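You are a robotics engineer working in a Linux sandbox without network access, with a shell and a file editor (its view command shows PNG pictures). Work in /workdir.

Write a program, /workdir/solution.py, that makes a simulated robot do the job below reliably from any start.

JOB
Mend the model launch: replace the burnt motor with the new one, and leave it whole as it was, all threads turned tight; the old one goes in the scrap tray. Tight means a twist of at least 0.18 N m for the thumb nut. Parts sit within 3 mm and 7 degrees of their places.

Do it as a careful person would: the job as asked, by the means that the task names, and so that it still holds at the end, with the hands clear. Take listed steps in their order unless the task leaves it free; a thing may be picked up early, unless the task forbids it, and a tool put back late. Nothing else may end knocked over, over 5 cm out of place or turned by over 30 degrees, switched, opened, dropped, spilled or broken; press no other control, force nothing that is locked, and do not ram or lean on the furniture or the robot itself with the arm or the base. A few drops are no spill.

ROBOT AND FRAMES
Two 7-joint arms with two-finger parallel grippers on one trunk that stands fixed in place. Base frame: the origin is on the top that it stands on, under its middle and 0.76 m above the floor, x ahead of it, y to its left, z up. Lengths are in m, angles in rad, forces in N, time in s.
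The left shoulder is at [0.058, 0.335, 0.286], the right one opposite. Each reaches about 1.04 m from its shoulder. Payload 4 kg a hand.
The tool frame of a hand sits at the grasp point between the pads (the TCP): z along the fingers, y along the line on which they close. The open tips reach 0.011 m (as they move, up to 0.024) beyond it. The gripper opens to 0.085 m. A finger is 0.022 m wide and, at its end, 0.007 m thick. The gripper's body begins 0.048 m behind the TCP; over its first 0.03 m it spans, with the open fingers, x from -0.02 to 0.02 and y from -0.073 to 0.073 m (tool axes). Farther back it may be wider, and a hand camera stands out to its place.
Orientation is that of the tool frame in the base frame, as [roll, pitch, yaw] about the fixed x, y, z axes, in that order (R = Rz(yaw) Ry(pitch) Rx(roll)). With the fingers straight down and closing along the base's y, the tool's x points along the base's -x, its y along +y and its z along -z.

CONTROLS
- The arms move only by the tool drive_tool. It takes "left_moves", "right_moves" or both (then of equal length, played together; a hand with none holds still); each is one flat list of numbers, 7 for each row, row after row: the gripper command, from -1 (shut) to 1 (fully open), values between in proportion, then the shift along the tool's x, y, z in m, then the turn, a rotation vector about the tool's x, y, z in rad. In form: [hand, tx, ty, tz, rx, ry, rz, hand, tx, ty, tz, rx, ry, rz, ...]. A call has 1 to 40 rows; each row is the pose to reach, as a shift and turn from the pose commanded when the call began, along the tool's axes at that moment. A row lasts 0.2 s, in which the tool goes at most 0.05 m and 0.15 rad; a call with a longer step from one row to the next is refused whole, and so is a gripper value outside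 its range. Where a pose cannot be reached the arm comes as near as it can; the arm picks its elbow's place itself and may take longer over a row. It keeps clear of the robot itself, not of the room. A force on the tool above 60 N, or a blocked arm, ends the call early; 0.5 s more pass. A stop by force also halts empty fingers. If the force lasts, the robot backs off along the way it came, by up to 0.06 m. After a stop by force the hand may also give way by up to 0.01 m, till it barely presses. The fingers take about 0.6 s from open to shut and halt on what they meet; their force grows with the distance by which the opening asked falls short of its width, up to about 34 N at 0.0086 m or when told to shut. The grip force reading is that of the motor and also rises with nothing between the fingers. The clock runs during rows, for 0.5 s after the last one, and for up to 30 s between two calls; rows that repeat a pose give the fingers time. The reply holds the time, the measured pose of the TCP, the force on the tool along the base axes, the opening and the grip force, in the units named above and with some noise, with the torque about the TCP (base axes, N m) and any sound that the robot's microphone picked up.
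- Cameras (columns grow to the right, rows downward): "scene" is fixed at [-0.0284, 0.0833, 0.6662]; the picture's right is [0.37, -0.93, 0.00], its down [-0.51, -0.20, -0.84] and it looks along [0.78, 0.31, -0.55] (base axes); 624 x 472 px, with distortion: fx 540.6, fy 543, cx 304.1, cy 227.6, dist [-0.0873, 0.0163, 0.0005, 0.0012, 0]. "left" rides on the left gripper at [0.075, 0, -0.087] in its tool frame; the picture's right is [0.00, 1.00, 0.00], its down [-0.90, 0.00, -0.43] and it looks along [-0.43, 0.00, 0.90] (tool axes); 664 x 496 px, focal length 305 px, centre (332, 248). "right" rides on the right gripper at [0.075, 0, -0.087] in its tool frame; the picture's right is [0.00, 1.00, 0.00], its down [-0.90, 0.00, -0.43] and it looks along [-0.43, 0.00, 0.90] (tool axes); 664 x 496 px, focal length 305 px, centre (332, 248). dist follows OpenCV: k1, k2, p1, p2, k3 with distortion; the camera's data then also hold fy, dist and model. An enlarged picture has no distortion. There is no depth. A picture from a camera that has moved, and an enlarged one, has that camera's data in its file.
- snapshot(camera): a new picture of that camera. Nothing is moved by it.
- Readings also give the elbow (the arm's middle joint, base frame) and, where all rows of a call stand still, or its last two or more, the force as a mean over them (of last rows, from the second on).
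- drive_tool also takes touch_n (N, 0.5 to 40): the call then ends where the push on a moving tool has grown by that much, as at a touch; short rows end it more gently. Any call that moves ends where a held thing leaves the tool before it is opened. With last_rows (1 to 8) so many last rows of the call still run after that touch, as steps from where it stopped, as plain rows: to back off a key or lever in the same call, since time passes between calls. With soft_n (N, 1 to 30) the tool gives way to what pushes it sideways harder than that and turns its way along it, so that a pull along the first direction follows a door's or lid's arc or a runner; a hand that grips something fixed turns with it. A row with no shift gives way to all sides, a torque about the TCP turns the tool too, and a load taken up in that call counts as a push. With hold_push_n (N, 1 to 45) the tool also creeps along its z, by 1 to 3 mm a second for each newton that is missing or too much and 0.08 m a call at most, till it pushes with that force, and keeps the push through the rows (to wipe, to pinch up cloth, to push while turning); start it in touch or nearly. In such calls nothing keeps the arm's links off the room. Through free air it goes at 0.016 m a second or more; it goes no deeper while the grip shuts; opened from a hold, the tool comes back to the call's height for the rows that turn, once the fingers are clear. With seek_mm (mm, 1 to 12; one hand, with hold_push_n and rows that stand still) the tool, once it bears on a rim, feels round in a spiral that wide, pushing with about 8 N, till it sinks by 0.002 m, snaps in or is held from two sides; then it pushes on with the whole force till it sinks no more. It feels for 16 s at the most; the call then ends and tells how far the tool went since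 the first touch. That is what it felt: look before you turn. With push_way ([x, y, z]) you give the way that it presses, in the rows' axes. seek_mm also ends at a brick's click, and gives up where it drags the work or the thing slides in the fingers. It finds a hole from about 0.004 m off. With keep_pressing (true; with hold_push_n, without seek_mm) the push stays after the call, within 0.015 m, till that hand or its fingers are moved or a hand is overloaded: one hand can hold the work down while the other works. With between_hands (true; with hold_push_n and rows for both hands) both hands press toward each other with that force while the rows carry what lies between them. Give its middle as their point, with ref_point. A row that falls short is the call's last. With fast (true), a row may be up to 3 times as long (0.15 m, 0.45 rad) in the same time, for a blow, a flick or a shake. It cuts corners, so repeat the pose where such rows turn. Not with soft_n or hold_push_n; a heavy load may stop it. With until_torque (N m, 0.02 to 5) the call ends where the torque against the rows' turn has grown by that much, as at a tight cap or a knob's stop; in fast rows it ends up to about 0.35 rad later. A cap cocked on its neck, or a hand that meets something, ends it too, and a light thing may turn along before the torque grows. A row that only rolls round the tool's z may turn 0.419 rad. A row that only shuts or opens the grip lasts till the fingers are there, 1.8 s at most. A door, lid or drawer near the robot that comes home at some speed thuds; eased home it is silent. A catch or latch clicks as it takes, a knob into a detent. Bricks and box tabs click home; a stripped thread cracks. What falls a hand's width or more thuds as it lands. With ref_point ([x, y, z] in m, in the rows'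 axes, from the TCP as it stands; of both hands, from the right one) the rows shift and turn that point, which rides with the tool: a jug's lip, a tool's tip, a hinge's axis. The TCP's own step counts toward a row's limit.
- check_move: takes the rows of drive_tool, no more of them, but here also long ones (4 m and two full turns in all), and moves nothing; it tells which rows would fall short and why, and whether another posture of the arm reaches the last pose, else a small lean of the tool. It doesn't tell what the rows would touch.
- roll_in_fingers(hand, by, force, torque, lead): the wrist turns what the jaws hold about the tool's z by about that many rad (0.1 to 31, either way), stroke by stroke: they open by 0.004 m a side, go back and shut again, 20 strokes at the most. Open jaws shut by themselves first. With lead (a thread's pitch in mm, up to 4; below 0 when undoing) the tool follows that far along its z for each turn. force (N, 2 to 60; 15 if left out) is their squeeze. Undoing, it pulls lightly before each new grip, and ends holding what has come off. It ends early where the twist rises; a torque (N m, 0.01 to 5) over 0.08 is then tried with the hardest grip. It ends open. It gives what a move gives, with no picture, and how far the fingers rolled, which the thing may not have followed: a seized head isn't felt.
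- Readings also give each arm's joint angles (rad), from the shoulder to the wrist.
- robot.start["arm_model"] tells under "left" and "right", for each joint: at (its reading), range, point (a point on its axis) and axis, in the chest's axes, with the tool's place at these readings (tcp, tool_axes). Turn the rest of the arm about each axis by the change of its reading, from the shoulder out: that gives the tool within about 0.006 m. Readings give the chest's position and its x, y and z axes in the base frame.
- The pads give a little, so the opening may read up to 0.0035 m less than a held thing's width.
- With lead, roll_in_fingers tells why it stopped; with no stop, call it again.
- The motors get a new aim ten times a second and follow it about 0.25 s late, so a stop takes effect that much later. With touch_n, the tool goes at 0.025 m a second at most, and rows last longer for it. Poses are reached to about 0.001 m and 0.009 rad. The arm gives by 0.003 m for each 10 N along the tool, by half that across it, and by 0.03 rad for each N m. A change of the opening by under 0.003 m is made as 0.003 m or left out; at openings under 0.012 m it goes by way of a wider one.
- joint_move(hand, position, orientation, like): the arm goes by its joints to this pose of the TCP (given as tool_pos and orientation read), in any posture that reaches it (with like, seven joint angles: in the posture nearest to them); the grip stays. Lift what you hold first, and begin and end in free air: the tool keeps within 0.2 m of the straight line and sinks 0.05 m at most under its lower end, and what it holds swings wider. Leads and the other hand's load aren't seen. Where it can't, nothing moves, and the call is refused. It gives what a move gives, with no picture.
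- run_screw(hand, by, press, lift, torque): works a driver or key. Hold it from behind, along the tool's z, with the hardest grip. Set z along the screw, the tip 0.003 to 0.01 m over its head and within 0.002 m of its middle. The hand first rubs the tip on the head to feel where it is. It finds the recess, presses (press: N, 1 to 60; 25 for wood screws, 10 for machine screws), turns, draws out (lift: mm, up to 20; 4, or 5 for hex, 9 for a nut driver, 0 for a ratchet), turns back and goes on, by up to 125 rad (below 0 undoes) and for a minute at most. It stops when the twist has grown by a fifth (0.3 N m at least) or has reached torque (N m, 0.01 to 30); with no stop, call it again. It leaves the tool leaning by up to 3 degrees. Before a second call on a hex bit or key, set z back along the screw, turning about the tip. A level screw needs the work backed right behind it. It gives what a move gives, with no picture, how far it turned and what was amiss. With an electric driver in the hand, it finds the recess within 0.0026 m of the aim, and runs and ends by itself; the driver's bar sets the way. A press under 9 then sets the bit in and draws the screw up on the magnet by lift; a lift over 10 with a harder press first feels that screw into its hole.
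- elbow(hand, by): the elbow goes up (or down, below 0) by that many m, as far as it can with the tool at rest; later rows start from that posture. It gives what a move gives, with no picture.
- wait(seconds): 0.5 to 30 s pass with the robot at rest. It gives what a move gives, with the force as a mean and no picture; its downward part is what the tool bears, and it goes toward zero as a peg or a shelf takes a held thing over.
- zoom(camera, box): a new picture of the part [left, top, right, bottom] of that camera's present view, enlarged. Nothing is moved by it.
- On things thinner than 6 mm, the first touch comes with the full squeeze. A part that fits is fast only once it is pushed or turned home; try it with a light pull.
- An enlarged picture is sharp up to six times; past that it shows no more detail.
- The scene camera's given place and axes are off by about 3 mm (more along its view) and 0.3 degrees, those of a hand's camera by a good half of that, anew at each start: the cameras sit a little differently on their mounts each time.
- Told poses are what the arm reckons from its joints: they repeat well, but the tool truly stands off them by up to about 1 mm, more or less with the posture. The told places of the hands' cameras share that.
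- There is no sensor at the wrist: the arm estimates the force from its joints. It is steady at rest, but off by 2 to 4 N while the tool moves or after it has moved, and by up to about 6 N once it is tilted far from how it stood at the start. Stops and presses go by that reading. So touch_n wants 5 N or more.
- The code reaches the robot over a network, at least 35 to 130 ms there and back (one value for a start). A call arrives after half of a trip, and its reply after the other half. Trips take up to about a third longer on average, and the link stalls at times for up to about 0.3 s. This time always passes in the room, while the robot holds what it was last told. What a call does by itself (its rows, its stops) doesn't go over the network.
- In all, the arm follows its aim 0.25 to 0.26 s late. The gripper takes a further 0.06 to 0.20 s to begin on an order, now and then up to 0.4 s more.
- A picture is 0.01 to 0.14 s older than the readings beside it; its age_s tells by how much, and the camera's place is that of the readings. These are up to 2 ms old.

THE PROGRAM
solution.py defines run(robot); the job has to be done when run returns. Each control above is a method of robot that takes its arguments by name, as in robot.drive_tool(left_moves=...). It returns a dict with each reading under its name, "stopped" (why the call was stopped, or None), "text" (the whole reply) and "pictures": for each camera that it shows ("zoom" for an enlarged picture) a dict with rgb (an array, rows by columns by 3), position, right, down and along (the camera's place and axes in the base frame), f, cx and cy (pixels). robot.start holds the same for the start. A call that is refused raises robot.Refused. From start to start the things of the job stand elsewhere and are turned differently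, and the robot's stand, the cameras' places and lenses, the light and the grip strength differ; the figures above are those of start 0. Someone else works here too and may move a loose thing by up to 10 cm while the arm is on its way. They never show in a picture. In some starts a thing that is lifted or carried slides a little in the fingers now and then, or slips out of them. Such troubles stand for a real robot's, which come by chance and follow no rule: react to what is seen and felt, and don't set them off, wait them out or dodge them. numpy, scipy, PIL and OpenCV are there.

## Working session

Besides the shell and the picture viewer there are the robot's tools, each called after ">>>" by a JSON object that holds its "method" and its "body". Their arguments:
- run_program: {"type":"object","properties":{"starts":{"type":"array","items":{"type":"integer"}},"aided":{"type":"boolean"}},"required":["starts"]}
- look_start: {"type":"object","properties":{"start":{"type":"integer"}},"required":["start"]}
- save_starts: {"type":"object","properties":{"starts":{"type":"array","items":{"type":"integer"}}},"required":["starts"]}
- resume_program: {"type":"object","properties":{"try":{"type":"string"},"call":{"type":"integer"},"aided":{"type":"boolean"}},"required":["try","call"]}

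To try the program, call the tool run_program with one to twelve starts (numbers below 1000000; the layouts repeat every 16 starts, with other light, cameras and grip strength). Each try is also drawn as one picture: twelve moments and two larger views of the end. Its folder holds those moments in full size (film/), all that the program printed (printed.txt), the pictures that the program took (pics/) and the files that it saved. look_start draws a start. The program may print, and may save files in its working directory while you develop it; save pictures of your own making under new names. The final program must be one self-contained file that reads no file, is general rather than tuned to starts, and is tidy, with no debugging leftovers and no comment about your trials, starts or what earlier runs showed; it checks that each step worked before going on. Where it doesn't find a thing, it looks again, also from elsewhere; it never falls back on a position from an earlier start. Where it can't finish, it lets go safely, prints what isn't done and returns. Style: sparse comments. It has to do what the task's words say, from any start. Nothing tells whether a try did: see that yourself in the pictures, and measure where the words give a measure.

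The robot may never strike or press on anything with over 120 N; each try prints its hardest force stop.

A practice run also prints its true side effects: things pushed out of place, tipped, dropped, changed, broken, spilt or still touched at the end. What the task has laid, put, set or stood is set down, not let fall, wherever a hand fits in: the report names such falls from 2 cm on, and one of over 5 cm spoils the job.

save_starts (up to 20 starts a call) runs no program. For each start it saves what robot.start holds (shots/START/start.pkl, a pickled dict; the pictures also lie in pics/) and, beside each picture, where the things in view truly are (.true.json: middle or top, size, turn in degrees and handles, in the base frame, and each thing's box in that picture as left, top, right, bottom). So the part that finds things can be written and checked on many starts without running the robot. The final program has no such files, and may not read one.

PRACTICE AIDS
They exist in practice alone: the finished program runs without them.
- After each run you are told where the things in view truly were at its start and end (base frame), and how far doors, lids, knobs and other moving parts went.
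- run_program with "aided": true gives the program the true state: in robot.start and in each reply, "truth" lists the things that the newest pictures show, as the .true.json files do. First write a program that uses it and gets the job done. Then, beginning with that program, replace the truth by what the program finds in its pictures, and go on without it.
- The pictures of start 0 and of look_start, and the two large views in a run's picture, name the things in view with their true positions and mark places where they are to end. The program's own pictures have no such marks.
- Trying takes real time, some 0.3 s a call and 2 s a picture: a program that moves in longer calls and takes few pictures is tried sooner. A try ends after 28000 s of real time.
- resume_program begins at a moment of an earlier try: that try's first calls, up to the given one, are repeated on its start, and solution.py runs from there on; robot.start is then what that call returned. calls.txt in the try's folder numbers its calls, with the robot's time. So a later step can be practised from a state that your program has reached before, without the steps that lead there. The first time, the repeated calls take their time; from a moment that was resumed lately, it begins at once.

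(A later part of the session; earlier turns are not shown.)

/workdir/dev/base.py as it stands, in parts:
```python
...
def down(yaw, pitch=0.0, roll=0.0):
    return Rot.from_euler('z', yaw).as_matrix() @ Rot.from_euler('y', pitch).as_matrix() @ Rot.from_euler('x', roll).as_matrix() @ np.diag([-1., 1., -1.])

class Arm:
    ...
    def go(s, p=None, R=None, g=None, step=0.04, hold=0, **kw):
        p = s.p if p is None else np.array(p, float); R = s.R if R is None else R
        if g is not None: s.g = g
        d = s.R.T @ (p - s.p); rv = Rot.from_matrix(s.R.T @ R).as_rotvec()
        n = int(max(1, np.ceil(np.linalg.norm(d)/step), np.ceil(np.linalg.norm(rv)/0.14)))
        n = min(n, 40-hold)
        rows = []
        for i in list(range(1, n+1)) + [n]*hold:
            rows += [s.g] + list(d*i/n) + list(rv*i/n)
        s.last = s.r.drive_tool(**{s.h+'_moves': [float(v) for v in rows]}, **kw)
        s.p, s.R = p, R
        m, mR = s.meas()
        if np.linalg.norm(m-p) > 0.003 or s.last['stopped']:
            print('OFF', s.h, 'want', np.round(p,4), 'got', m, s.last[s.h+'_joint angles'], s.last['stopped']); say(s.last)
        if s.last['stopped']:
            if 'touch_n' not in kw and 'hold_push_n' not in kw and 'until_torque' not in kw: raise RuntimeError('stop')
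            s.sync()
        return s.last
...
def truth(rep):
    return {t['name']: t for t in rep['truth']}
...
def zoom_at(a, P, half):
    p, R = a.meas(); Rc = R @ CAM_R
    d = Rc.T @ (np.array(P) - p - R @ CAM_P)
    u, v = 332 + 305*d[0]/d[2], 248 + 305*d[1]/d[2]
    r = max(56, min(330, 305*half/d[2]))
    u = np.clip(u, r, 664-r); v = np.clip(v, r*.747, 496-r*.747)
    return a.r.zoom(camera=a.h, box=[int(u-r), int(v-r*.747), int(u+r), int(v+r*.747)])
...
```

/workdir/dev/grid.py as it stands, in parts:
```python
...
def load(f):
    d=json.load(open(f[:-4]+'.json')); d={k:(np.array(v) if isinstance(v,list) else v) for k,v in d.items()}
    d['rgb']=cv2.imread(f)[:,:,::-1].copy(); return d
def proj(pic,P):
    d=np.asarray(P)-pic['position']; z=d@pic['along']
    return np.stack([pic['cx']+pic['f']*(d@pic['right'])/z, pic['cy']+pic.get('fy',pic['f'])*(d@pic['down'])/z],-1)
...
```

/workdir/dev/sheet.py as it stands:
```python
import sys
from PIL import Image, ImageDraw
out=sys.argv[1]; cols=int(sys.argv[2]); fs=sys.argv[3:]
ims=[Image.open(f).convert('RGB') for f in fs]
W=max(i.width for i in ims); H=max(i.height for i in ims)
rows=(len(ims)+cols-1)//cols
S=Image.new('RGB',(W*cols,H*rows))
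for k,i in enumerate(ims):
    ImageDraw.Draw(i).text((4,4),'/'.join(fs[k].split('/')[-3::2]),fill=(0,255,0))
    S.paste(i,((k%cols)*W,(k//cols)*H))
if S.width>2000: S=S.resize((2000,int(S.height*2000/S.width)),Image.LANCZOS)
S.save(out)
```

```bash
cd /workdir; grep -A1 OFF runs/007_start9/printed.txt
```

```text
OFF left want [0.57 0.3  0.  ] got [0.5707 0.2999 0.0056] [0.349, 0.895, 0.483, 1.635, -0.557, 0.752, -2.663] stopped in row 7 (left hand): the force on the tool changed by as much as was asked; the commanded pose now lies on the row's line, as far along as the tool got
   | stopped in row 7 (left hand): the force on the tool changed by as much as was asked; the commanded pose now lies on the row's line, as far along as the tool got
--
OFF left want [0.789 0.463 0.15 ] got [0.7637 0.4626 0.1486] [-0.171, 1.309, 0.717, 0.042, -0.71, 1.796, -2.859] None
   | left hand out of reach, approached as far as the arm can: row 2 (row 2: joint 4 at its end (1 is at the shoulder); short by 0.025 m and 0.0 rad)
OFF left want [0.7103 0.3634 0.15  ] got [0.6852 0.3643 0.148 ] [0.257, 0.96, 0.775, 1.019, -0.625, 1.365, -2.655] None
   | 
OFF left want [0.755 0.25  0.15 ] got [0.7299 0.2503 0.149 ] [0.33, 1.082, 0.754, 0.7, -0.648, 1.508, -2.927] None
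   | 
OFF left want [0.755 0.25  0.02 ] got [0.7306 0.2501 0.0189] [0.351, 1.213, 0.702, 0.85, -0.689, 1.25, -2.869] None
   | 
OFF left want [0.755 0.25  0.   ] got [0.7305 0.2507 0.0053] [0.347, 1.234, 0.696, 0.846, -0.693, 1.236, -2.868] stopped in row 7 (left hand): the force on the tool changed by as much as was asked; the commanded pose now lies on the row's line, as far along as the tool got
   | stopped in row 7 (left hand): the force on the tool changed by as much as was asked; the commanded pose now lies on the row's line, as far along as the tool got
--
OFF left want [0.858 0.263 0.15 ] got [0.7759 0.4149 0.134 ] [-0.103, 1.332, 0.73, 0.035, -0.719, 1.775, -2.923] None
   | left hand out of reach, approached as far as the arm can: row 2 (row 2: joint 4 at its end (1 is at the shoulder); short by 0.025 m and 0.0 rad)
OFF left want [0.858 0.263 0.03 ] got [0.7763 0.418  0.0803] [-0.024, 1.309, 0.717, 0.328, -0.684, 1.573, -2.813] stopped in row 3 (left hand): the force on the tool passed its limit at 60 N (the readings are from after the stop); the commanded pose is now the measured one
   | stops so far: 1, the hardest at 60 N | stopped in row 3 (left hand): the force on the tool passed its limit at 60 N (the readings are from after the stop); the commanded pose is now the measured one
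```

```bash
cd /workdir; python3 - <<'E'
s=open('dev/base.py').read()
s=s.replace("""        if s.last['stopped']:
""","""        if 'out of reach' in s.last['text']: raise RuntimeError('reach')
        if s.last['stopped']:
""")
open('dev/base.py','w').write(s)
E
cat dev/base.py > solution.py; cat >> solution.py <<'E'

def run(robot):
    T = truth(robot.start)
    a = Arm(robot); Z = np.array([0,0,1.])
    nut = np.array(T['thumb nut']['centre']); yaw = np.radians(T['launch hull']['yaw']); nut[2] = 0
    ax = np.array([np.cos(yaw), np.sin(yaw), 0]); ay = np.array([-ax[1], ax[0], 0])
    def snap(): return robot.snapshot(camera='left')
    def q(): print(a.last['left_joint angles'], a.last['left_elbow'])
    a.go([0.61, 0.43, 0.33], down(-np.pi/2)); snap(); q()
    a.go(nut + 0.14*Z - 0.01*ax, down(yaw-np.pi/3)); snap(); q()
    a.go(None, down(yaw-np.pi)); snap(); q()
    robot.zoom(camera='left', box=[140, 200, 524, 487])
    a.go(None, down(yaw-5*np.pi/3)); snap(); q()
    a.go(nut + 0.16*Z - 0.04*ax, down(yaw-np.pi)); snap(); q()
    zoom_at(a, nut + 0.06*Z + 0.01*ax, 0.075)
    m = np.array(T['new motor']['centre']); m[2] = 0; m[0] = min(m[0], 0.74)
    a.go(m + 0.16*Z); a.go(m + 0.10*Z); snap(); q()
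    zoom_at(a, T['new motor']['centre'], 0.05)
E
```

```text
(no output)
```

>>> {"method": "run_program", "body": {"starts": [16,17,18,19,20,21,22,23,26,27,29,31], "aided": true}}

```text
start 16: the program ran to its end; ended at 19 s after 16 calls; force stops 0; side effects: none; picture: runs/008_start16/film.png
truly, at the start (base frame, m): launch hull middle [0.736, 0.475, 0.03], turned -17.0 degrees; new motor middle [0.61, 0.273, -0.008], turned -23.0 degrees; motor clamp middle [0.726, 0.478, 0.062], turned -17.0 degrees; thumb nut middle [0.721, 0.48, 0.075], turned -17.0 degrees; burnt motor middle [0.763, 0.467, 0.045], turned -17.0 degrees; scrap tray top [0.853, 0.287, -0.016], turned -4.0 degrees; launch leaflet middle [0.757, 0.703, 0.113], turned 0.0 degrees
truly, at the end (base frame, m): launch hull middle [0.736, 0.475, 0.03], turned -17.0 degrees; new motor middle [0.61, 0.273, -0.008], turned -23.0 degrees; motor clamp middle [0.726, 0.478, 0.062], turned -17.0 degrees; thumb nut middle [0.721, 0.48, 0.075], turned -17.0 degrees; burnt motor middle [0.763, 0.467, 0.045], turned -17.0 degrees; scrap tray top [0.853, 0.287, -0.016], turned -4.0 degrees; scrap tray middle [0.853, 0.287, -0.006], turned -4.0 degrees; green plug middle [0.994, 0.26, -0.014], turned -180.0 degrees; green lead middle [0.994, 0.443, -0.018]; launch leaflet middle [0.757, 0.703, 0.113], turned 0.0 degrees
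[-0.234, 0.634, -0.12, 0.901, 0.073, 1.618, -1.429] [0.301, 0.393, 0.6251]
[-0.251, 1.03, -0.063, 0.712, 0.054, 1.401, -1.588] [0.4081, 0.4252, 0.5031]
[-0.36, 1.065, -0.436, 0.703, 0.379, 1.429, 0.38] [0.401, 0.465, 0.4921]
[-0.436, 1.119, -0.756, 0.7, 0.668, 1.484, 2.368] [0.398, 0.496, 0.4728]
[-0.414, 0.97, -0.442, 0.848, 0.363, 1.384, 0.38] [0.3738, 0.4741, 0.526]
[-0.134, 0.822, -0.433, 1.388, 0.37, 1.012, -0.075] [0.3629, 0.3769, 0.5738]

start 17: the program ran to its end; ended at 19 s after 16 calls; force stops 0; side effects: none; picture: runs/008_start17/film.png
truly, at the start (base frame, m): launch hull middle [0.724, 0.462, 0.03], turned -17.0 degrees; new motor middle [0.608, 0.295, -0.008], turned 66.0 degrees; motor clamp middle [0.713, 0.465, 0.062], turned -17.0 degrees; thumb nut middle [0.709, 0.467, 0.075], turned -17.0 degrees; burnt motor middle [0.75, 0.454, 0.045], turned -17.0 degrees; scrap tray top [0.834, 0.275, -0.016], turned 12.0 degrees
truly, at the end (base frame, m): launch hull middle [0.724, 0.462, 0.03], turned -17.0 degrees; new motor middle [0.608, 0.295, -0.008], turned 66.0 degrees; motor clamp middle [0.713, 0.465, 0.062], turned -17.0 degrees; thumb nut middle [0.709, 0.467, 0.075], turned -17.0 degrees; burnt motor middle [0.75, 0.454, 0.045], turned -17.0 degrees; scrap tray top [0.834, 0.275, -0.016], turned 12.0 degrees; scrap tray middle [0.834, 0.275, -0.006], turned 12.0 degrees; green plug middle [0.994, 0.26, -0.014], turned -180.0 degrees; green lead middle [0.994, 0.443, -0.018]
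[0.047, 0.641, 0.522, 0.932, -0.307, 1.634, -1.204] [0.3141, 0.3241, 0.6209]
[-0.042, 1.002, 0.506, 0.836, -0.431, 1.384, -1.382] [0.415, 0.351, 0.5099]
[-0.18, 0.974, 0.11, 0.831, -0.096, 1.34, 0.56] [0.4021, 0.397, 0.5221]
[-0.326, 1.002, -0.318, 0.815, 0.271, 1.358, 2.489] [0.3931, 0.4488, 0.5151]
[-0.188, 0.88, 0.127, 0.962, -0.103, 1.304, 0.592] [0.3781, 0.3959, 0.5531]
[0.12, 0.764, 0.103, 1.417, -0.087, 0.963, 0.304] [0.3499, 0.2999, 0.5891]

start 18: the program ran to its end; ended at 18 s after 16 calls; force stops 0; side effects: none; picture: runs/008_start18/film.png
truly, at the start (base frame, m): launch hull middle [0.751, 0.453, 0.03], turned 2.0 degrees; new motor middle [0.628, 0.283, -0.008], turned 114.0 degrees; motor clamp middle [0.74, 0.453, 0.062], turned 2.0 degrees; thumb nut middle [0.735, 0.452, 0.075], turned 2.0 degrees; burnt motor middle [0.779, 0.454, 0.045], turned 2.0 degrees; scrap tray top [0.891, 0.29, -0.016], turned -27.0 degrees; launch leaflet middle [0.744, 0.724, 0.113], turned 8.0 degrees
truly, at the end (base frame, m): launch hull middle [0.751, 0.453, 0.03], turned 2.0 degrees; new motor middle [0.628, 0.283, -0.008], turned 114.0 degrees; motor clamp middle [0.74, 0.453, 0.062], turned 2.0 degrees; thumb nut middle [0.735, 0.452, 0.075], turned 2.0 degrees; burnt motor middle [0.779, 0.454, 0.045], turned 2.0 degrees; scrap tray top [0.891, 0.29, -0.016], turned -27.0 degrees; scrap tray middle [0.891, 0.29, -0.006], turned -27.0 degrees; green plug middle [0.994, 0.26, -0.014], turned -180.0 degrees; green lead middle [0.994, 0.443, -0.018]; launch leaflet middle [0.744, 0.724, 0.113], turned 8.0 degrees
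[-0.026, 0.628, 0.346, 0.922, -0.195, 1.621, -1.271] [0.3089, 0.3419, 0.625]
[-0.066, 1.066, 0.417, 0.663, -0.363, 1.463, -1.812] [0.4282, 0.3599, 0.4871]
[-0.166, 1.047, 0.056, 0.67, -0.047, 1.422, 0.166] [0.419, 0.3962, 0.496]
[-0.267, 1.072, -0.304, 0.658, 0.267, 1.438, 2.145] [0.414, 0.4329, 0.4889]
[-0.164, 0.934, 0.073, 0.848, -0.063, 1.36, 0.19] [0.3931, 0.3911, 0.536]
[0.112, 0.805, 0.063, 1.33, -0.056, 1.005, -0.073] [0.362, 0.3011, 0.578]

start 19: the program ran to its end; ended at 19 s after 16 calls; force stops 0; side effects: none; picture: runs/008_start19/film.png
truly, at the start (base frame, m): launch hull middle [0.701, 0.457, 0.03], turned -7.0 degrees; new motor middle [0.689, 0.306, -0.008], turned -126.0 degrees; motor clamp middle [0.691, 0.459, 0.062], turned -7.0 degrees; thumb nut middle [0.686, 0.459, 0.075], turned -7.0 degrees; burnt motor middle [0.729, 0.454, 0.045], turned -7.0 degrees; scrap tray top [0.837, 0.274, -0.016], turned -10.0 degrees; launch leaflet middle [0.747, 0.679, 0.113], turned -2.0 degrees
truly, at the end (base frame, m): launch hull middle [0.701, 0.457, 0.03], turned -7.0 degrees; new motor middle [0.689, 0.306, -0.008], turned -126.0 degrees; motor clamp middle [0.691, 0.459, 0.062], turned -7.0 degrees; thumb nut middle [0.686, 0.459, 0.075], turned -7.0 degrees; burnt motor middle [0.729, 0.454, 0.045], turned -7.0 degrees; scrap tray top [0.837, 0.274, -0.016], turned -10.0 degrees; scrap tray middle [0.837, 0.274, -0.006], turned -10.0 degrees; green plug middle [0.994, 0.26, -0.014], turned -180.0 degrees; green lead middle [0.994, 0.443, -0.018]; launch leaflet middle [0.747, 0.679, 0.113], turned -2.0 degrees; blue plug middle [1.107, 0.332, -0.014], turned 90.0 degrees
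[-0.056, 0.621, 0.276, 0.923, -0.157, 1.613, -1.297] [0.306, 0.35, 0.6271]
[-0.072, 0.915, 0.337, 0.986, -0.278, 1.281, -1.607] [0.3929, 0.3599, 0.541]
[-0.258, 0.908, -0.115, 0.979, 0.098, 1.255, 0.279] [0.3791, 0.4199, 0.5449]
[-0.426, 0.969, -0.553, 0.969, 0.464, 1.309, 2.182] [0.3709, 0.4781, 0.527]
[-0.278, 0.819, -0.115, 1.1, 0.093, 1.227, 0.29] [0.353, 0.4189, 0.5742]
[-0.005, 0.948, -0.098, 1.03, 0.087, 1.169, 0.037] [0.401, 0.3371, 0.532]

start 20: the program ran to its end; ended at 19 s after 16 calls; force stops 0; side effects: none; picture: runs/008_start20/film.png
truly, at the start (base frame, m): launch hull middle [0.74, 0.482, 0.03], turned -2.0 degrees; new motor middle [0.615, 0.358, -0.008], turned 112.0 degrees; motor clamp middle [0.729, 0.482, 0.062], turned -2.0 degrees; thumb nut middle [0.724, 0.482, 0.075], turned -2.0 degrees; burnt motor middle [0.767, 0.481, 0.045], turned -2.0 degrees; scrap tray top [0.761, 0.316, -0.016], turned -63.0 degrees; launch leaflet middle [0.734, 0.736, 0.113], turned -1.0 degrees
truly, at the end (base frame, m): launch hull middle [0.74, 0.482, 0.03], turned -2.0 degrees; new motor middle [0.615, 0.358, -0.008], turned 112.0 degrees; motor clamp middle [0.729, 0.482, 0.062], turned -2.0 degrees; thumb nut middle [0.724, 0.482, 0.075], turned -2.0 degrees; burnt motor middle [0.767, 0.481, 0.045], turned -2.0 degrees; scrap tray top [0.761, 0.316, -0.016], turned -63.0 degrees; scrap tray middle [0.761, 0.316, -0.006], turned -63.0 degrees; launch leaflet middle [0.734, 0.736, 0.113], turned -1.0 degrees; green lead middle [0.994, 0.443, -0.018]; green plug middle [0.994, 0.26, -0.014], turned -180.0 degrees
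[-0.168, 0.623, 0.024, 0.909, -0.01, 1.613, -1.384] [0.301, 0.3761, 0.627]
[-0.201, 1.035, 0.106, 0.696, -0.096, 1.412, -1.791] [0.414, 0.4079, 0.5001]
[-0.3, 1.047, -0.237, 0.695, 0.208, 1.414, 0.185] [0.406, 0.4431, 0.4979]
[-0.396, 1.096, -0.597, 0.689, 0.525, 1.456, 2.157] [0.4009, 0.48, 0.4819]
[-0.33, 0.939, -0.236, 0.862, 0.192, 1.356, 0.18] [0.3789, 0.4451, 0.5349]
[-0.188, 0.798, -0.25, 1.377, 0.211, 0.993, -0.07] [0.354, 0.3919, 0.5811]

start 21: the program ran to its end; ended at 20 s after 16 calls; force stops 0; side effects: none; picture: runs/008_start21/film.png
truly, at the start (base frame, m): launch hull middle [0.732, 0.474, 0.03], turned -4.0 degrees; new motor middle [0.62, 0.332, -0.008], turned -64.0 degrees; motor clamp middle [0.721, 0.474, 0.062], turned -4.0 degrees; thumb nut middle [0.716, 0.475, 0.075], turned -4.0 degrees; burnt motor middle [0.759, 0.472, 0.045], turned -4.0 degrees; scrap tray top [0.747, 0.33, -0.016], turned -178.0 degrees
truly, at the end (base frame, m): launch hull middle [0.732, 0.474, 0.03], turned -4.0 degrees; new motor middle [0.62, 0.332, -0.008], turned -64.0 degrees; motor clamp middle [0.721, 0.474, 0.062], turned -4.0 degrees; thumb nut middle [0.716, 0.475, 0.075], turned -4.0 degrees; burnt motor middle [0.759, 0.472, 0.045], turned -4.0 degrees; scrap tray top [0.747, 0.33, -0.016], turned -178.0 degrees; scrap tray middle [0.747, 0.33, -0.006], turned -178.0 degrees; green plug middle [0.994, 0.31, -0.014], turned -180.0 degrees; green lead middle [0.994, 0.493, -0.018]; launch leaflet middle [0.744, 0.757, 0.113], turned -1.0 degrees
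[-0.044, 0.628, 0.311, 0.916, -0.178, 1.623, -1.281] [0.309, 0.346, 0.6249]
[-0.099, 1.012, 0.374, 0.775, -0.318, 1.398, -1.662] [0.4161, 0.3719, 0.5069]
[-0.23, 1.004, -0.021, 0.766, 0.021, 1.372, 0.281] [0.404, 0.4161, 0.512]
[-0.347, 1.038, -0.405, 0.752, 0.354, 1.401, 2.234] [0.398, 0.459, 0.5019]
[-0.237, 0.897, 0.003, 0.929, -0.003, 1.314, 0.309] [0.3779, 0.4123, 0.5491]
[-0.009, 0.787, -0.003, 1.368, 0.003, 0.984, 0.077] [0.358, 0.3378, 0.5832]

start 22: the program ran to its end; ended at 19 s after 16 calls; force stops 0; side effects: none; picture: runs/008_start22/film.png
truly, at the start (base frame, m): launch hull middle [0.699, 0.459, 0.03], turned 15.0 degrees; new motor middle [0.612, 0.268, -0.008], turned -159.0 degrees; motor clamp middle [0.688, 0.456, 0.062], turned 15.0 degrees; thumb nut middle [0.683, 0.454, 0.075], turned 15.0 degrees; burnt motor middle [0.725, 0.466, 0.045], turned 15.0 degrees; scrap tray top [0.754, 0.28, -0.016], turned -5.0 degrees; launch leaflet middle [0.736, 0.705, 0.113], turned 3.0 degrees
truly, at the end (base frame, m): launch hull middle [0.699, 0.459, 0.03], turned 15.0 degrees; new motor middle [0.612, 0.268, -0.008], turned -159.0 degrees; motor clamp middle [0.688, 0.456, 0.062], turned 15.0 degrees; thumb nut middle [0.683, 0.454, 0.075], turned 15.0 degrees; burnt motor middle [0.725, 0.466, 0.045], turned 15.0 degrees; scrap tray top [0.754, 0.28, -0.016], turned -5.0 degrees; scrap tray middle [0.754, 0.28, -0.006], turned -5.0 degrees; green plug middle [0.994, 0.26, -0.014], turned -180.0 degrees; green lead middle [0.994, 0.443, -0.018]; launch leaflet middle [0.736, 0.705, 0.113], turned 3.0 degrees
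[-0.106, 0.62, 0.173, 0.92, -0.103, 1.609, -1.328] [0.3029, 0.3611, 0.628]
[-0.058, 0.901, 0.33, 1.012, -0.272, 1.265, -2.004] [0.39, 0.355, 0.5451]
[-0.26, 0.902, -0.148, 0.998, 0.124, 1.251, -0.131] [0.3771, 0.4199, 0.548]
[-0.436, 0.969, -0.606, 0.991, 0.506, 1.309, 1.756] [0.3699, 0.482, 0.527]
[-0.269, 0.805, -0.15, 1.131, 0.112, 1.213, -0.143] [0.35, 0.4151, 0.5781]
[0.035, 0.785, -0.131, 1.384, 0.108, 0.977, -0.454] [0.3571, 0.3252, 0.584]

start 23: the program ran to its end; ended at 21 s after 16 calls; force stops 0; side effects: none; picture: runs/008_start23/film.png
truly, at the start (base frame, m): launch hull middle [0.736, 0.496, 0.03], turned 3.0 degrees; new motor middle [0.624, 0.276, -0.008], turned -105.0 degrees; motor clamp middle [0.725, 0.495, 0.062], turned 3.0 degrees; thumb nut middle [0.72, 0.495, 0.075], turned 3.0 degrees; burnt motor middle [0.764, 0.497, 0.045], turned 3.0 degrees; scrap tray top [0.799, 0.318, -0.016], turned 141.0 degrees
truly, at the end (base frame, m): launch hull middle [0.736, 0.496, 0.03], turned 3.0 degrees; new motor middle [0.624, 0.276, -0.008], turned -105.0 degrees; motor clamp middle [0.725, 0.495, 0.062], turned 3.0 degrees; thumb nut middle [0.72, 0.495, 0.075], turned 3.0 degrees; burnt motor middle [0.764, 0.497, 0.045], turned 3.0 degrees; scrap tray top [0.799, 0.318, -0.016], turned 141.0 degrees; scrap tray middle [0.799, 0.318, -0.006], turned 141.0 degrees; green plug middle [0.994, 0.26, -0.014], turned -180.0 degrees; green lead middle [0.994, 0.443, -0.018]
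[-0.175, 0.621, 0.024, 0.913, -0.019, 1.609, -1.375] [0.3, 0.3781, 0.6279]
[-0.213, 1.03, 0.122, 0.712, -0.106, 1.407, -1.857] [0.4121, 0.4111, 0.5021]
[-0.316, 1.044, -0.225, 0.7, 0.197, 1.41, 0.115] [0.403, 0.448, 0.4991]
[-0.414, 1.093, -0.588, 0.689, 0.518, 1.457, 2.093] [0.3981, 0.4852, 0.4829]
[-0.346, 0.935, -0.229, 0.867, 0.185, 1.354, 0.112] [0.376, 0.4487, 0.537]
[-0.03, 0.819, -0.229, 1.332, 0.192, 1.012, -0.284] [0.3659, 0.3451, 0.5751]

start 26: the program ran to its end; ended at 20 s after 16 calls; force stops 0; side effects: none; picture: runs/008_start26/film.png
truly, at the start (base frame, m): launch hull middle [0.726, 0.518, 0.03], turned -21.0 degrees; new motor middle [0.646, 0.312, -0.008], turned 132.0 degrees; motor clamp middle [0.716, 0.522, 0.062], turned -21.0 degrees; thumb nut middle [0.711, 0.524, 0.075], turned -21.0 degrees; burnt motor middle [0.752, 0.509, 0.045], turned -21.0 degrees; scrap tray top [0.831, 0.326, -0.016], turned 9.0 degrees
truly, at the end (base frame, m): launch hull middle [0.726, 0.518, 0.03], turned -21.0 degrees; new motor middle [0.646, 0.312, -0.008], turned 132.0 degrees; motor clamp middle [0.716, 0.522, 0.062], turned -21.0 degrees; thumb nut middle [0.711, 0.524, 0.075], turned -21.0 degrees; burnt motor middle [0.752, 0.509, 0.045], turned -21.0 degrees; scrap tray top [0.831, 0.326, -0.016], turned 9.0 degrees; scrap tray middle [0.831, 0.326, -0.006], turned 9.0 degrees; green plug middle [0.994, 0.31, -0.014], turned -180.0 degrees; green lead middle [0.994, 0.493, -0.018]
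[0.026, 0.641, 0.475, 0.922, -0.276, 1.637, -1.225] [0.3139, 0.329, 0.6219]
[-0.166, 1.049, 0.45, 0.71, -0.391, 1.44, -1.271] [0.4198, 0.396, 0.4929]
[-0.278, 1.03, 0.07, 0.71, -0.056, 1.403, 0.689] [0.406, 0.434, 0.502]
[-0.384, 1.051, -0.281, 0.696, 0.246, 1.415, 2.663] [0.396, 0.4719, 0.497]
[-0.298, 0.939, 0.094, 0.838, -0.082, 1.368, 0.738] [0.383, 0.4351, 0.534]
[0.082, 0.838, 0.106, 1.258, -0.096, 1.049, 0.401] [0.372, 0.31, 0.567]

start 27: the program ran to its end; ended at 18 s after 16 calls; force stops 0; side effects: none; picture: runs/008_start27/film.png
truly, at the start (base frame, m): launch hull middle [0.727, 0.497, 0.03], turned 6.0 degrees; new motor middle [0.861, 0.338, -0.008], turned 107.0 degrees; motor clamp middle [0.716, 0.496, 0.062], turned 6.0 degrees; thumb nut middle [0.711, 0.496, 0.075], turned 6.0 degrees; burnt motor middle [0.755, 0.501, 0.045], turned 6.0 degrees; scrap tray top [0.598, 0.275, -0.016], turned -14.0 degrees; scrap tray middle [0.598, 0.275, -0.006], turned -14.0 degrees
truly, at the end (base frame, m): launch hull middle [0.727, 0.497, 0.03], turned 6.0 degrees; new motor middle [0.861, 0.338, -0.008], turned 107.0 degrees; motor clamp middle [0.716, 0.496, 0.062], turned 6.0 degrees; thumb nut middle [0.711, 0.496, 0.075], turned 6.0 degrees; burnt motor middle [0.755, 0.501, 0.045], turned 6.0 degrees; scrap tray top [0.598, 0.275, -0.016], turned -14.0 degrees; scrap tray middle [0.598, 0.275, -0.006], turned -14.0 degrees; green plug middle [0.994, 0.26, -0.014], turned -180.0 degrees; green lead middle [0.994, 0.443, -0.018]; blue plug middle [1.107, 0.332, -0.014], turned 90.0 degrees; yellow plug middle [1.104, 0.277, -0.014], turned 90.0 degrees; green plug middle [0.994, 0.626, -0.014], turned 0.0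 degrees; launch leaflet middle [0.737, 0.751, 0.113], turned -2.0 degrees
[-0.113, 0.627, 0.157, 0.908, -0.093, 1.62, -1.332] [0.3049, 0.3629, 0.626]
[-0.161, 1.007, 0.281, 0.775, -0.241, 1.386, -1.841] [0.411, 0.3921, 0.5091]
[-0.29, 1.011, -0.105, 0.759, 0.089, 1.379, 0.117] [0.4, 0.4371, 0.51]
[-0.41, 1.047, -0.503, 0.766, 0.436, 1.401, 2.058] [0.3902, 0.4811, 0.4992]
[-0.307, 0.901, -0.12, 0.93, 0.096, 1.316, 0.103] [0.372, 0.435, 0.5479]
[-0.042, 1.096, -0.094, 0.7, 0.086, 1.346, -0.124] [0.434, 0.3508, 0.478]

start 29: the program ran to its end; ended at 21 s after 16 calls; force stops 0; side effects: none; picture: runs/008_start29/film.png
truly, at the start (base frame, m): launch hull middle [0.744, 0.46, 0.03], turned 6.0 degrees; new motor middle [0.597, 0.303, -0.008], turned 7.0 degrees; motor clamp middle [0.734, 0.459, 0.062], turned 6.0 degrees; thumb nut middle [0.729, 0.458, 0.075], turned 6.0 degrees; burnt motor middle [0.772, 0.463, 0.045], turned 6.0 degrees; scrap tray top [0.743, 0.293, -0.016], turned -81.0 degrees
truly, at the end (base frame, m): launch hull middle [0.744, 0.46, 0.03], turned 6.0 degrees; new motor middle [0.597, 0.303, -0.008], turned 7.0 degrees; motor clamp middle [0.734, 0.459, 0.062], turned 6.0 degrees; thumb nut middle [0.729, 0.458, 0.075], turned 6.0 degrees; burnt motor middle [0.772, 0.463, 0.045], turned 6.0 degrees; scrap tray top [0.743, 0.293, -0.016], turned -81.0 degrees; scrap tray middle [0.743, 0.293, -0.006], turned -81.0 degrees; green plug middle [0.994, 0.26, -0.014], turned -180.0 degrees; green lead middle [0.994, 0.443, -0.018]
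[-0.138, 0.62, 0.094, 0.916, -0.049, 1.607, -1.36] [0.3023, 0.3688, 0.6278]
[-0.124, 1.031, 0.223, 0.709, -0.194, 1.417, -1.929] [0.4179, 0.3802, 0.5001]
[-0.239, 1.04, -0.166, 0.7, 0.15, 1.41, 0.024] [0.411, 0.4209, 0.4999]
[-0.337, 1.079, -0.503, 0.691, 0.442, 1.442, 2.014] [0.407, 0.4581, 0.4871]
[-0.25, 0.929, -0.14, 0.873, 0.11, 1.347, 0.037] [0.3849, 0.4191, 0.5392]
[-0.047, 0.752, -0.161, 1.459, 0.133, 0.941, -0.253] [0.3459, 0.3489, 0.594]

start 31: the program ran to its end; ended at 20 s after 16 calls; force stops 0; side effects: none; picture: runs/008_start31/film.png
truly, at the start (base frame, m): launch hull middle [0.728, 0.471, 0.03], turned -12.0 degrees; new motor middle [0.728, 0.288, -0.008], turned -103.0 degrees; motor clamp middle [0.717, 0.473, 0.062], turned -12.0 degrees; thumb nut middle [0.712, 0.474, 0.075], turned -12.0 degrees; burnt motor middle [0.755, 0.465, 0.045], turned -12.0 degrees; scrap tray top [0.594, 0.287, -0.016], turned 161.0 degrees; launch leaflet middle [0.75, 0.732, 0.113], turned 1.0 degrees; scrap tray middle [0.594, 0.287, -0.006], turned 161.0 degrees
truly, at the end (base frame, m): launch hull middle [0.728, 0.471, 0.03], turned -12.0 degrees; new motor middle [0.728, 0.288, -0.008], turned -103.0 degrees; motor clamp middle [0.717, 0.473, 0.062], turned -12.0 degrees; thumb nut middle [0.712, 0.474, 0.075], turned -12.0 degrees; burnt motor middle [0.755, 0.465, 0.045], turned -12.0 degrees; scrap tray top [0.594, 0.287, -0.016], turned 161.0 degrees; scrap tray middle [0.594, 0.287, -0.006], turned 161.0 degrees; green plug middle [0.994, 0.26, -0.014], turned -180.0 degrees; green lead middle [0.994, 0.443, -0.018]; blue plug middle [1.107, 0.332, -0.014], turned 90.0 degrees; launch leaflet middle [0.75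, 0.732, 0.113], turned 1.0 degrees; green plug middle [0.994, 0.626, -0.014], turned 0.0 degrees
[-0.061, 0.625, 0.267, 0.916, -0.152, 1.618, -1.3] [0.307, 0.351, 0.6259]
[-0.122, 0.995, 0.309, 0.803, -0.264, 1.374, -1.538] [0.4111, 0.3788, 0.5133]
[-0.257, 0.993, -0.093, 0.798, 0.08, 1.354, 0.4] [0.3991, 0.4248, 0.5159]
[-0.382, 1.035, -0.482, 0.789, 0.415, 1.388, 2.351] [0.3921, 0.4697, 0.5032]
[-0.274, 0.894, -0.065, 0.934, 0.049, 1.312, 0.426] [0.3739, 0.4239, 0.5502]
[0.042, 1.056, -0.049, 0.784, 0.042, 1.302, 0.129] [0.4262, 0.32, 0.493]
```

```bash
cd /workdir; ls runs; cat runs/008_start16/printed.txt; ls runs/008_start16/pics | grep png
```

```text
002_start9
003_start9
004_start9
005_start9
006_start9
007_start9
008_start16
008_start17
008_start18
008_start19
008_start20
008_start21
008_start22
008_start23
008_start26
008_start27
008_start29
008_start31
[-0.234, 0.634, -0.12, 0.901, 0.073, 1.618, -1.429] [0.301, 0.393, 0.6251]
[-0.251, 1.03, -0.063, 0.712, 0.054, 1.401, -1.588] [0.4081, 0.4252, 0.5031]
[-0.36, 1.065, -0.436, 0.703, 0.379, 1.429, 0.38] [0.401, 0.465, 0.4921]
[-0.436, 1.119, -0.756, 0.7, 0.668, 1.484, 2.368] [0.398, 0.496, 0.4728]
[-0.414, 0.97, -0.442, 0.848, 0.363, 1.384, 0.38] [0.3738, 0.4741, 0.526]
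[-0.134, 0.822, -0.433, 1.388, 0.37, 1.012, -0.075] [0.3629, 0.3769, 0.5738]
000_left.png
000_right.png
000_scene.png
002_left.png
004_left.png
007_left.png
008_zoom.png
010_left.png
013_left.png
014_zoom.png
017_left.png
018_zoom.png
```

```bash
cd /workdir
python3 dev/sheet.py pics/a.png 3 runs/008_start{16,18,21,22,27,31}/pics/002_left.png runs/008_start16/pics/{004_left,007_left,008_zoom,010_left,014_zoom,018_zoom}.png
```

```text
(no output)
```

View /workdir/pics/a.png

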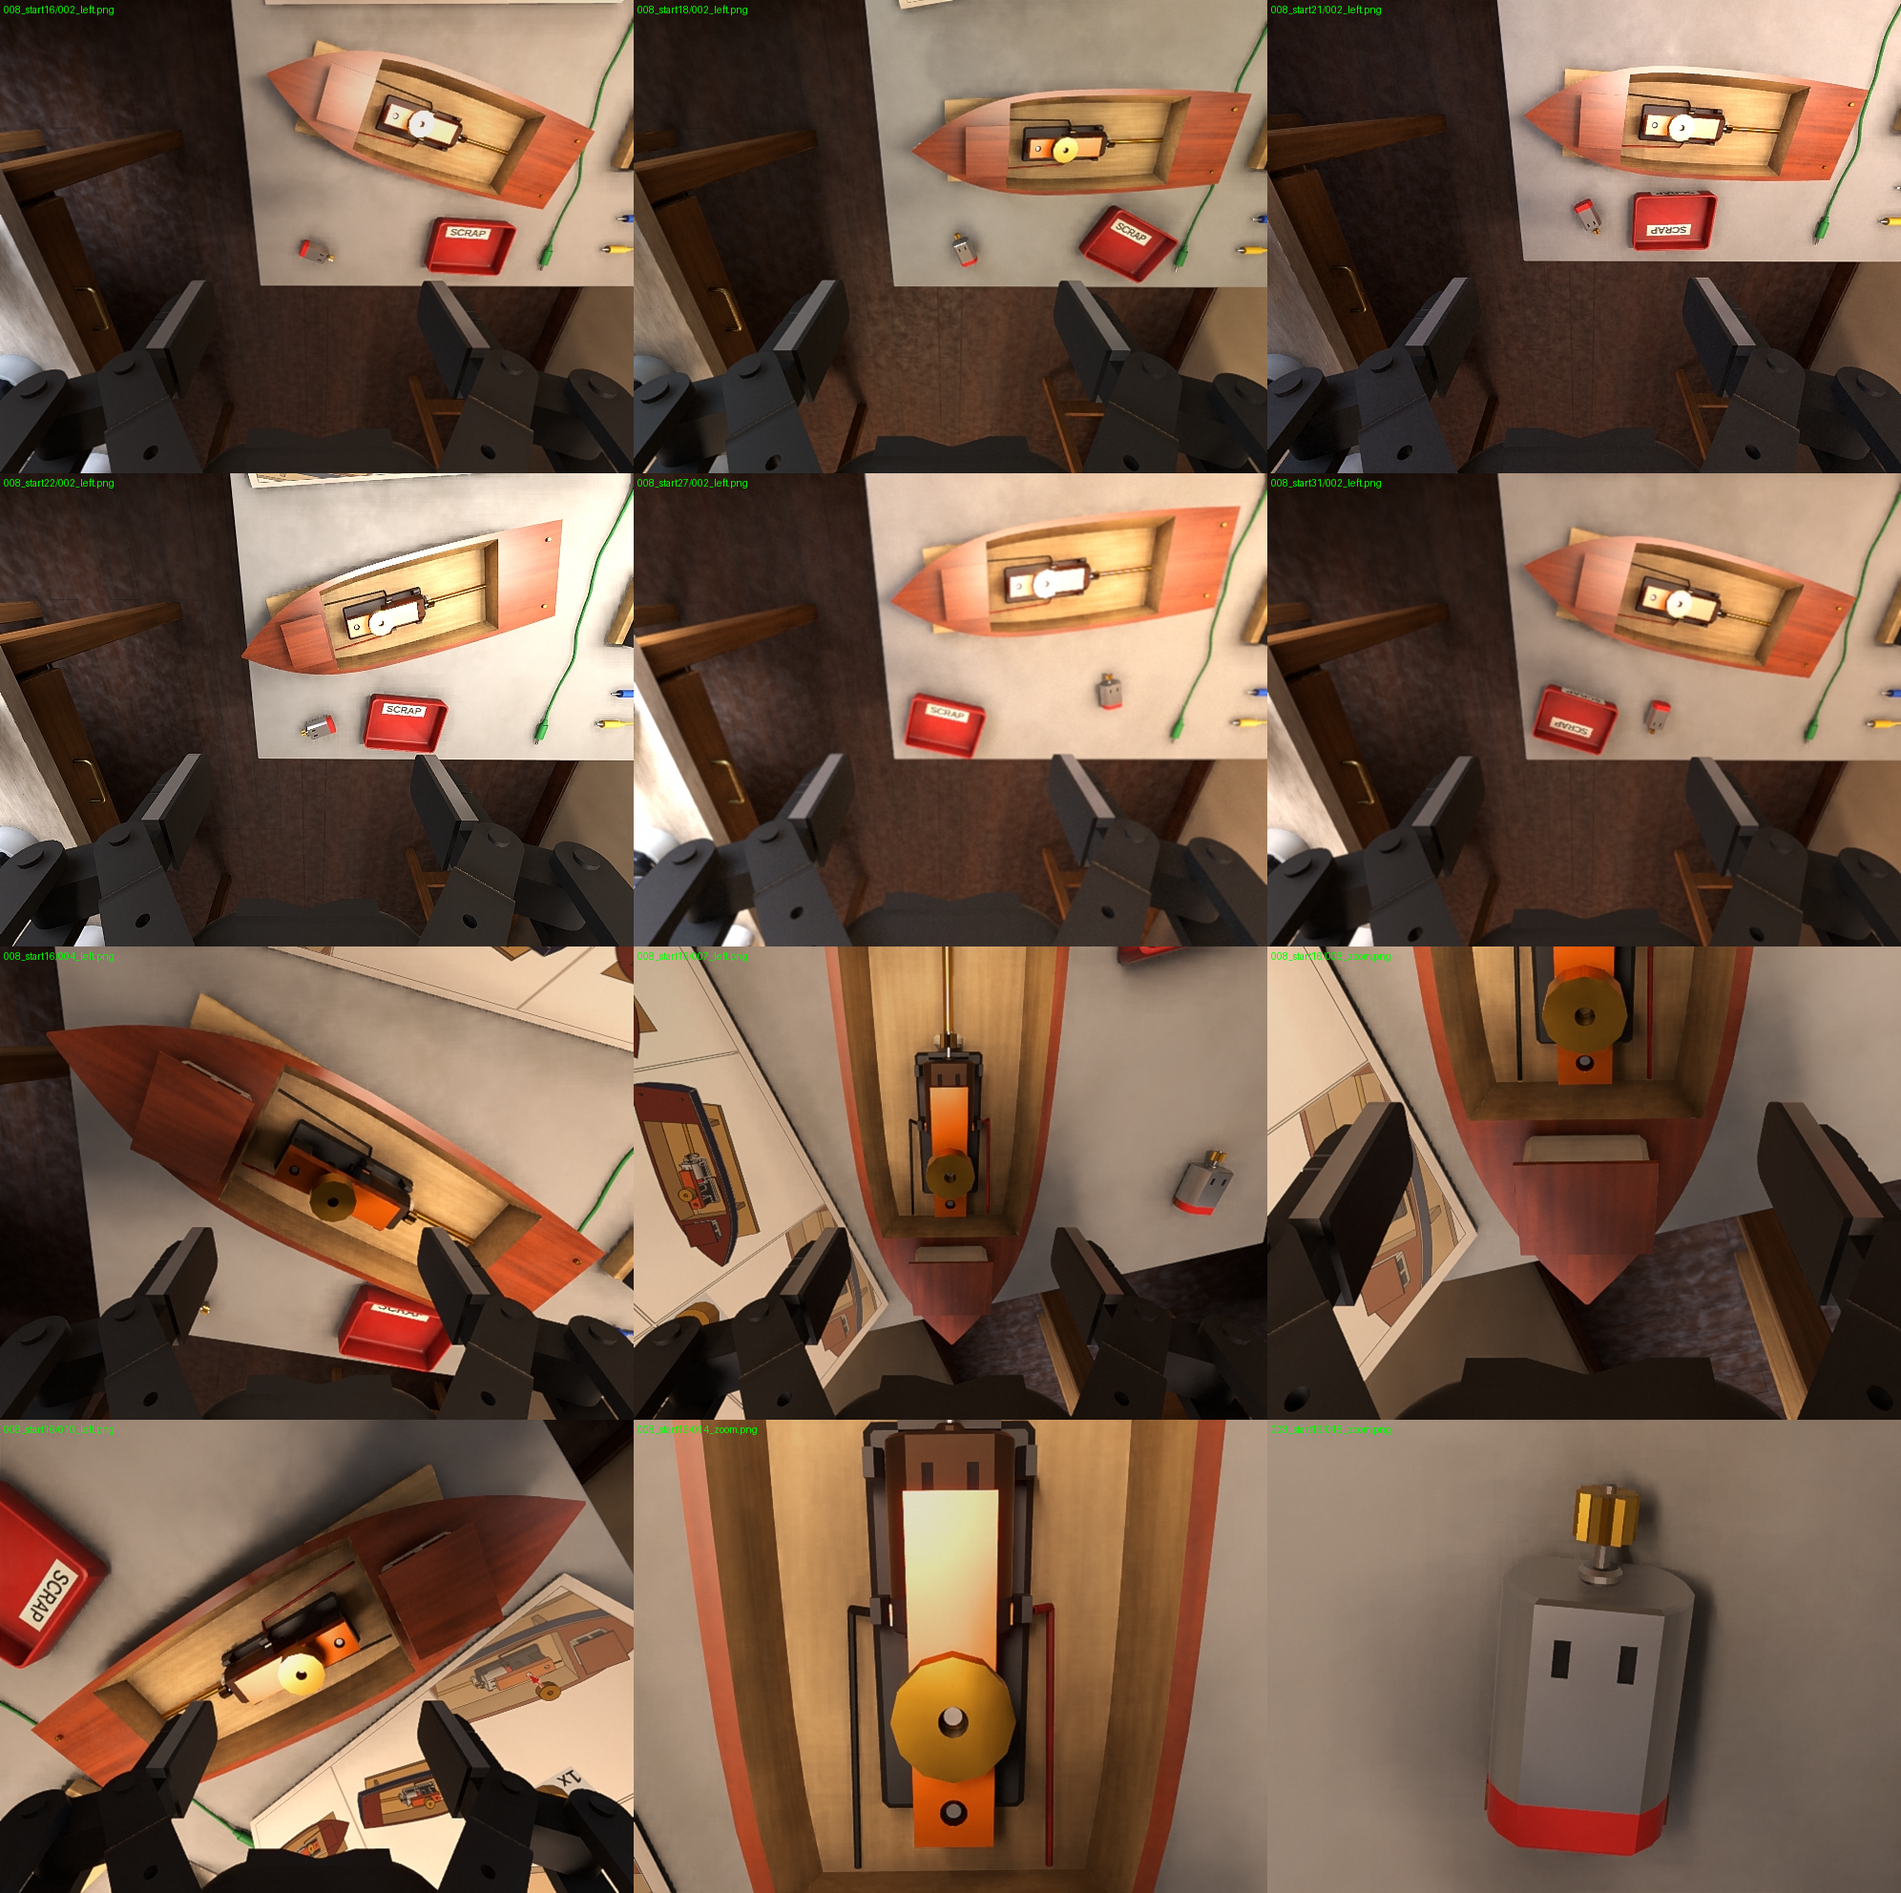

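```bash
cd /workdir; python3 - <<'E'
import sys; sys.path.insert(0,'/workdir/dev')
from grid import *
import glob
X=np.array([1.,0,0]);Y=np.array([0,1.,0]);Z=np.array([0,0,1.])
ims=[]
for s in [16,17,18,19,20,21,22,23,26,27,29,31]:
    pic=load(f'runs/008_start{s}/pics/002_left.png')
    a=np.arange(480,1020)/1e3; b=np.arange(680,170,-1)/1e3
    P=np.stack(np.broadcast_arrays(a[None,:],b[:,None],-0.02),-1)
    uv=proj(pic,P).astype(np.float32)-0.5
    im=cv2.remap(pic['rgb'],uv[...,0],uv[...,1],cv2.INTER_LINEAR)
    for x in range(500,1020,50):
        for y in range(200,680,50): cv2.circle(im,(x-480,680-y),1,(0,0,255),-1)
    cv2.circle(im,(58-480,680-335),715,(0,160,0),1)
    cv2.putText(im,str(s%16),(5,20),0,0.7,(0,255,0),2)
    ims.append(im)
S=np.vstack([np.hstack(ims[i*4:i*4+4]) for i in range(3)])
cv2.imwrite('pics/a.png',cv2.resize(S[:,:,::-1],None,fx=.8,fy=.8,interpolation=cv2.INTER_AREA))
E
```

```text
(no output)
```

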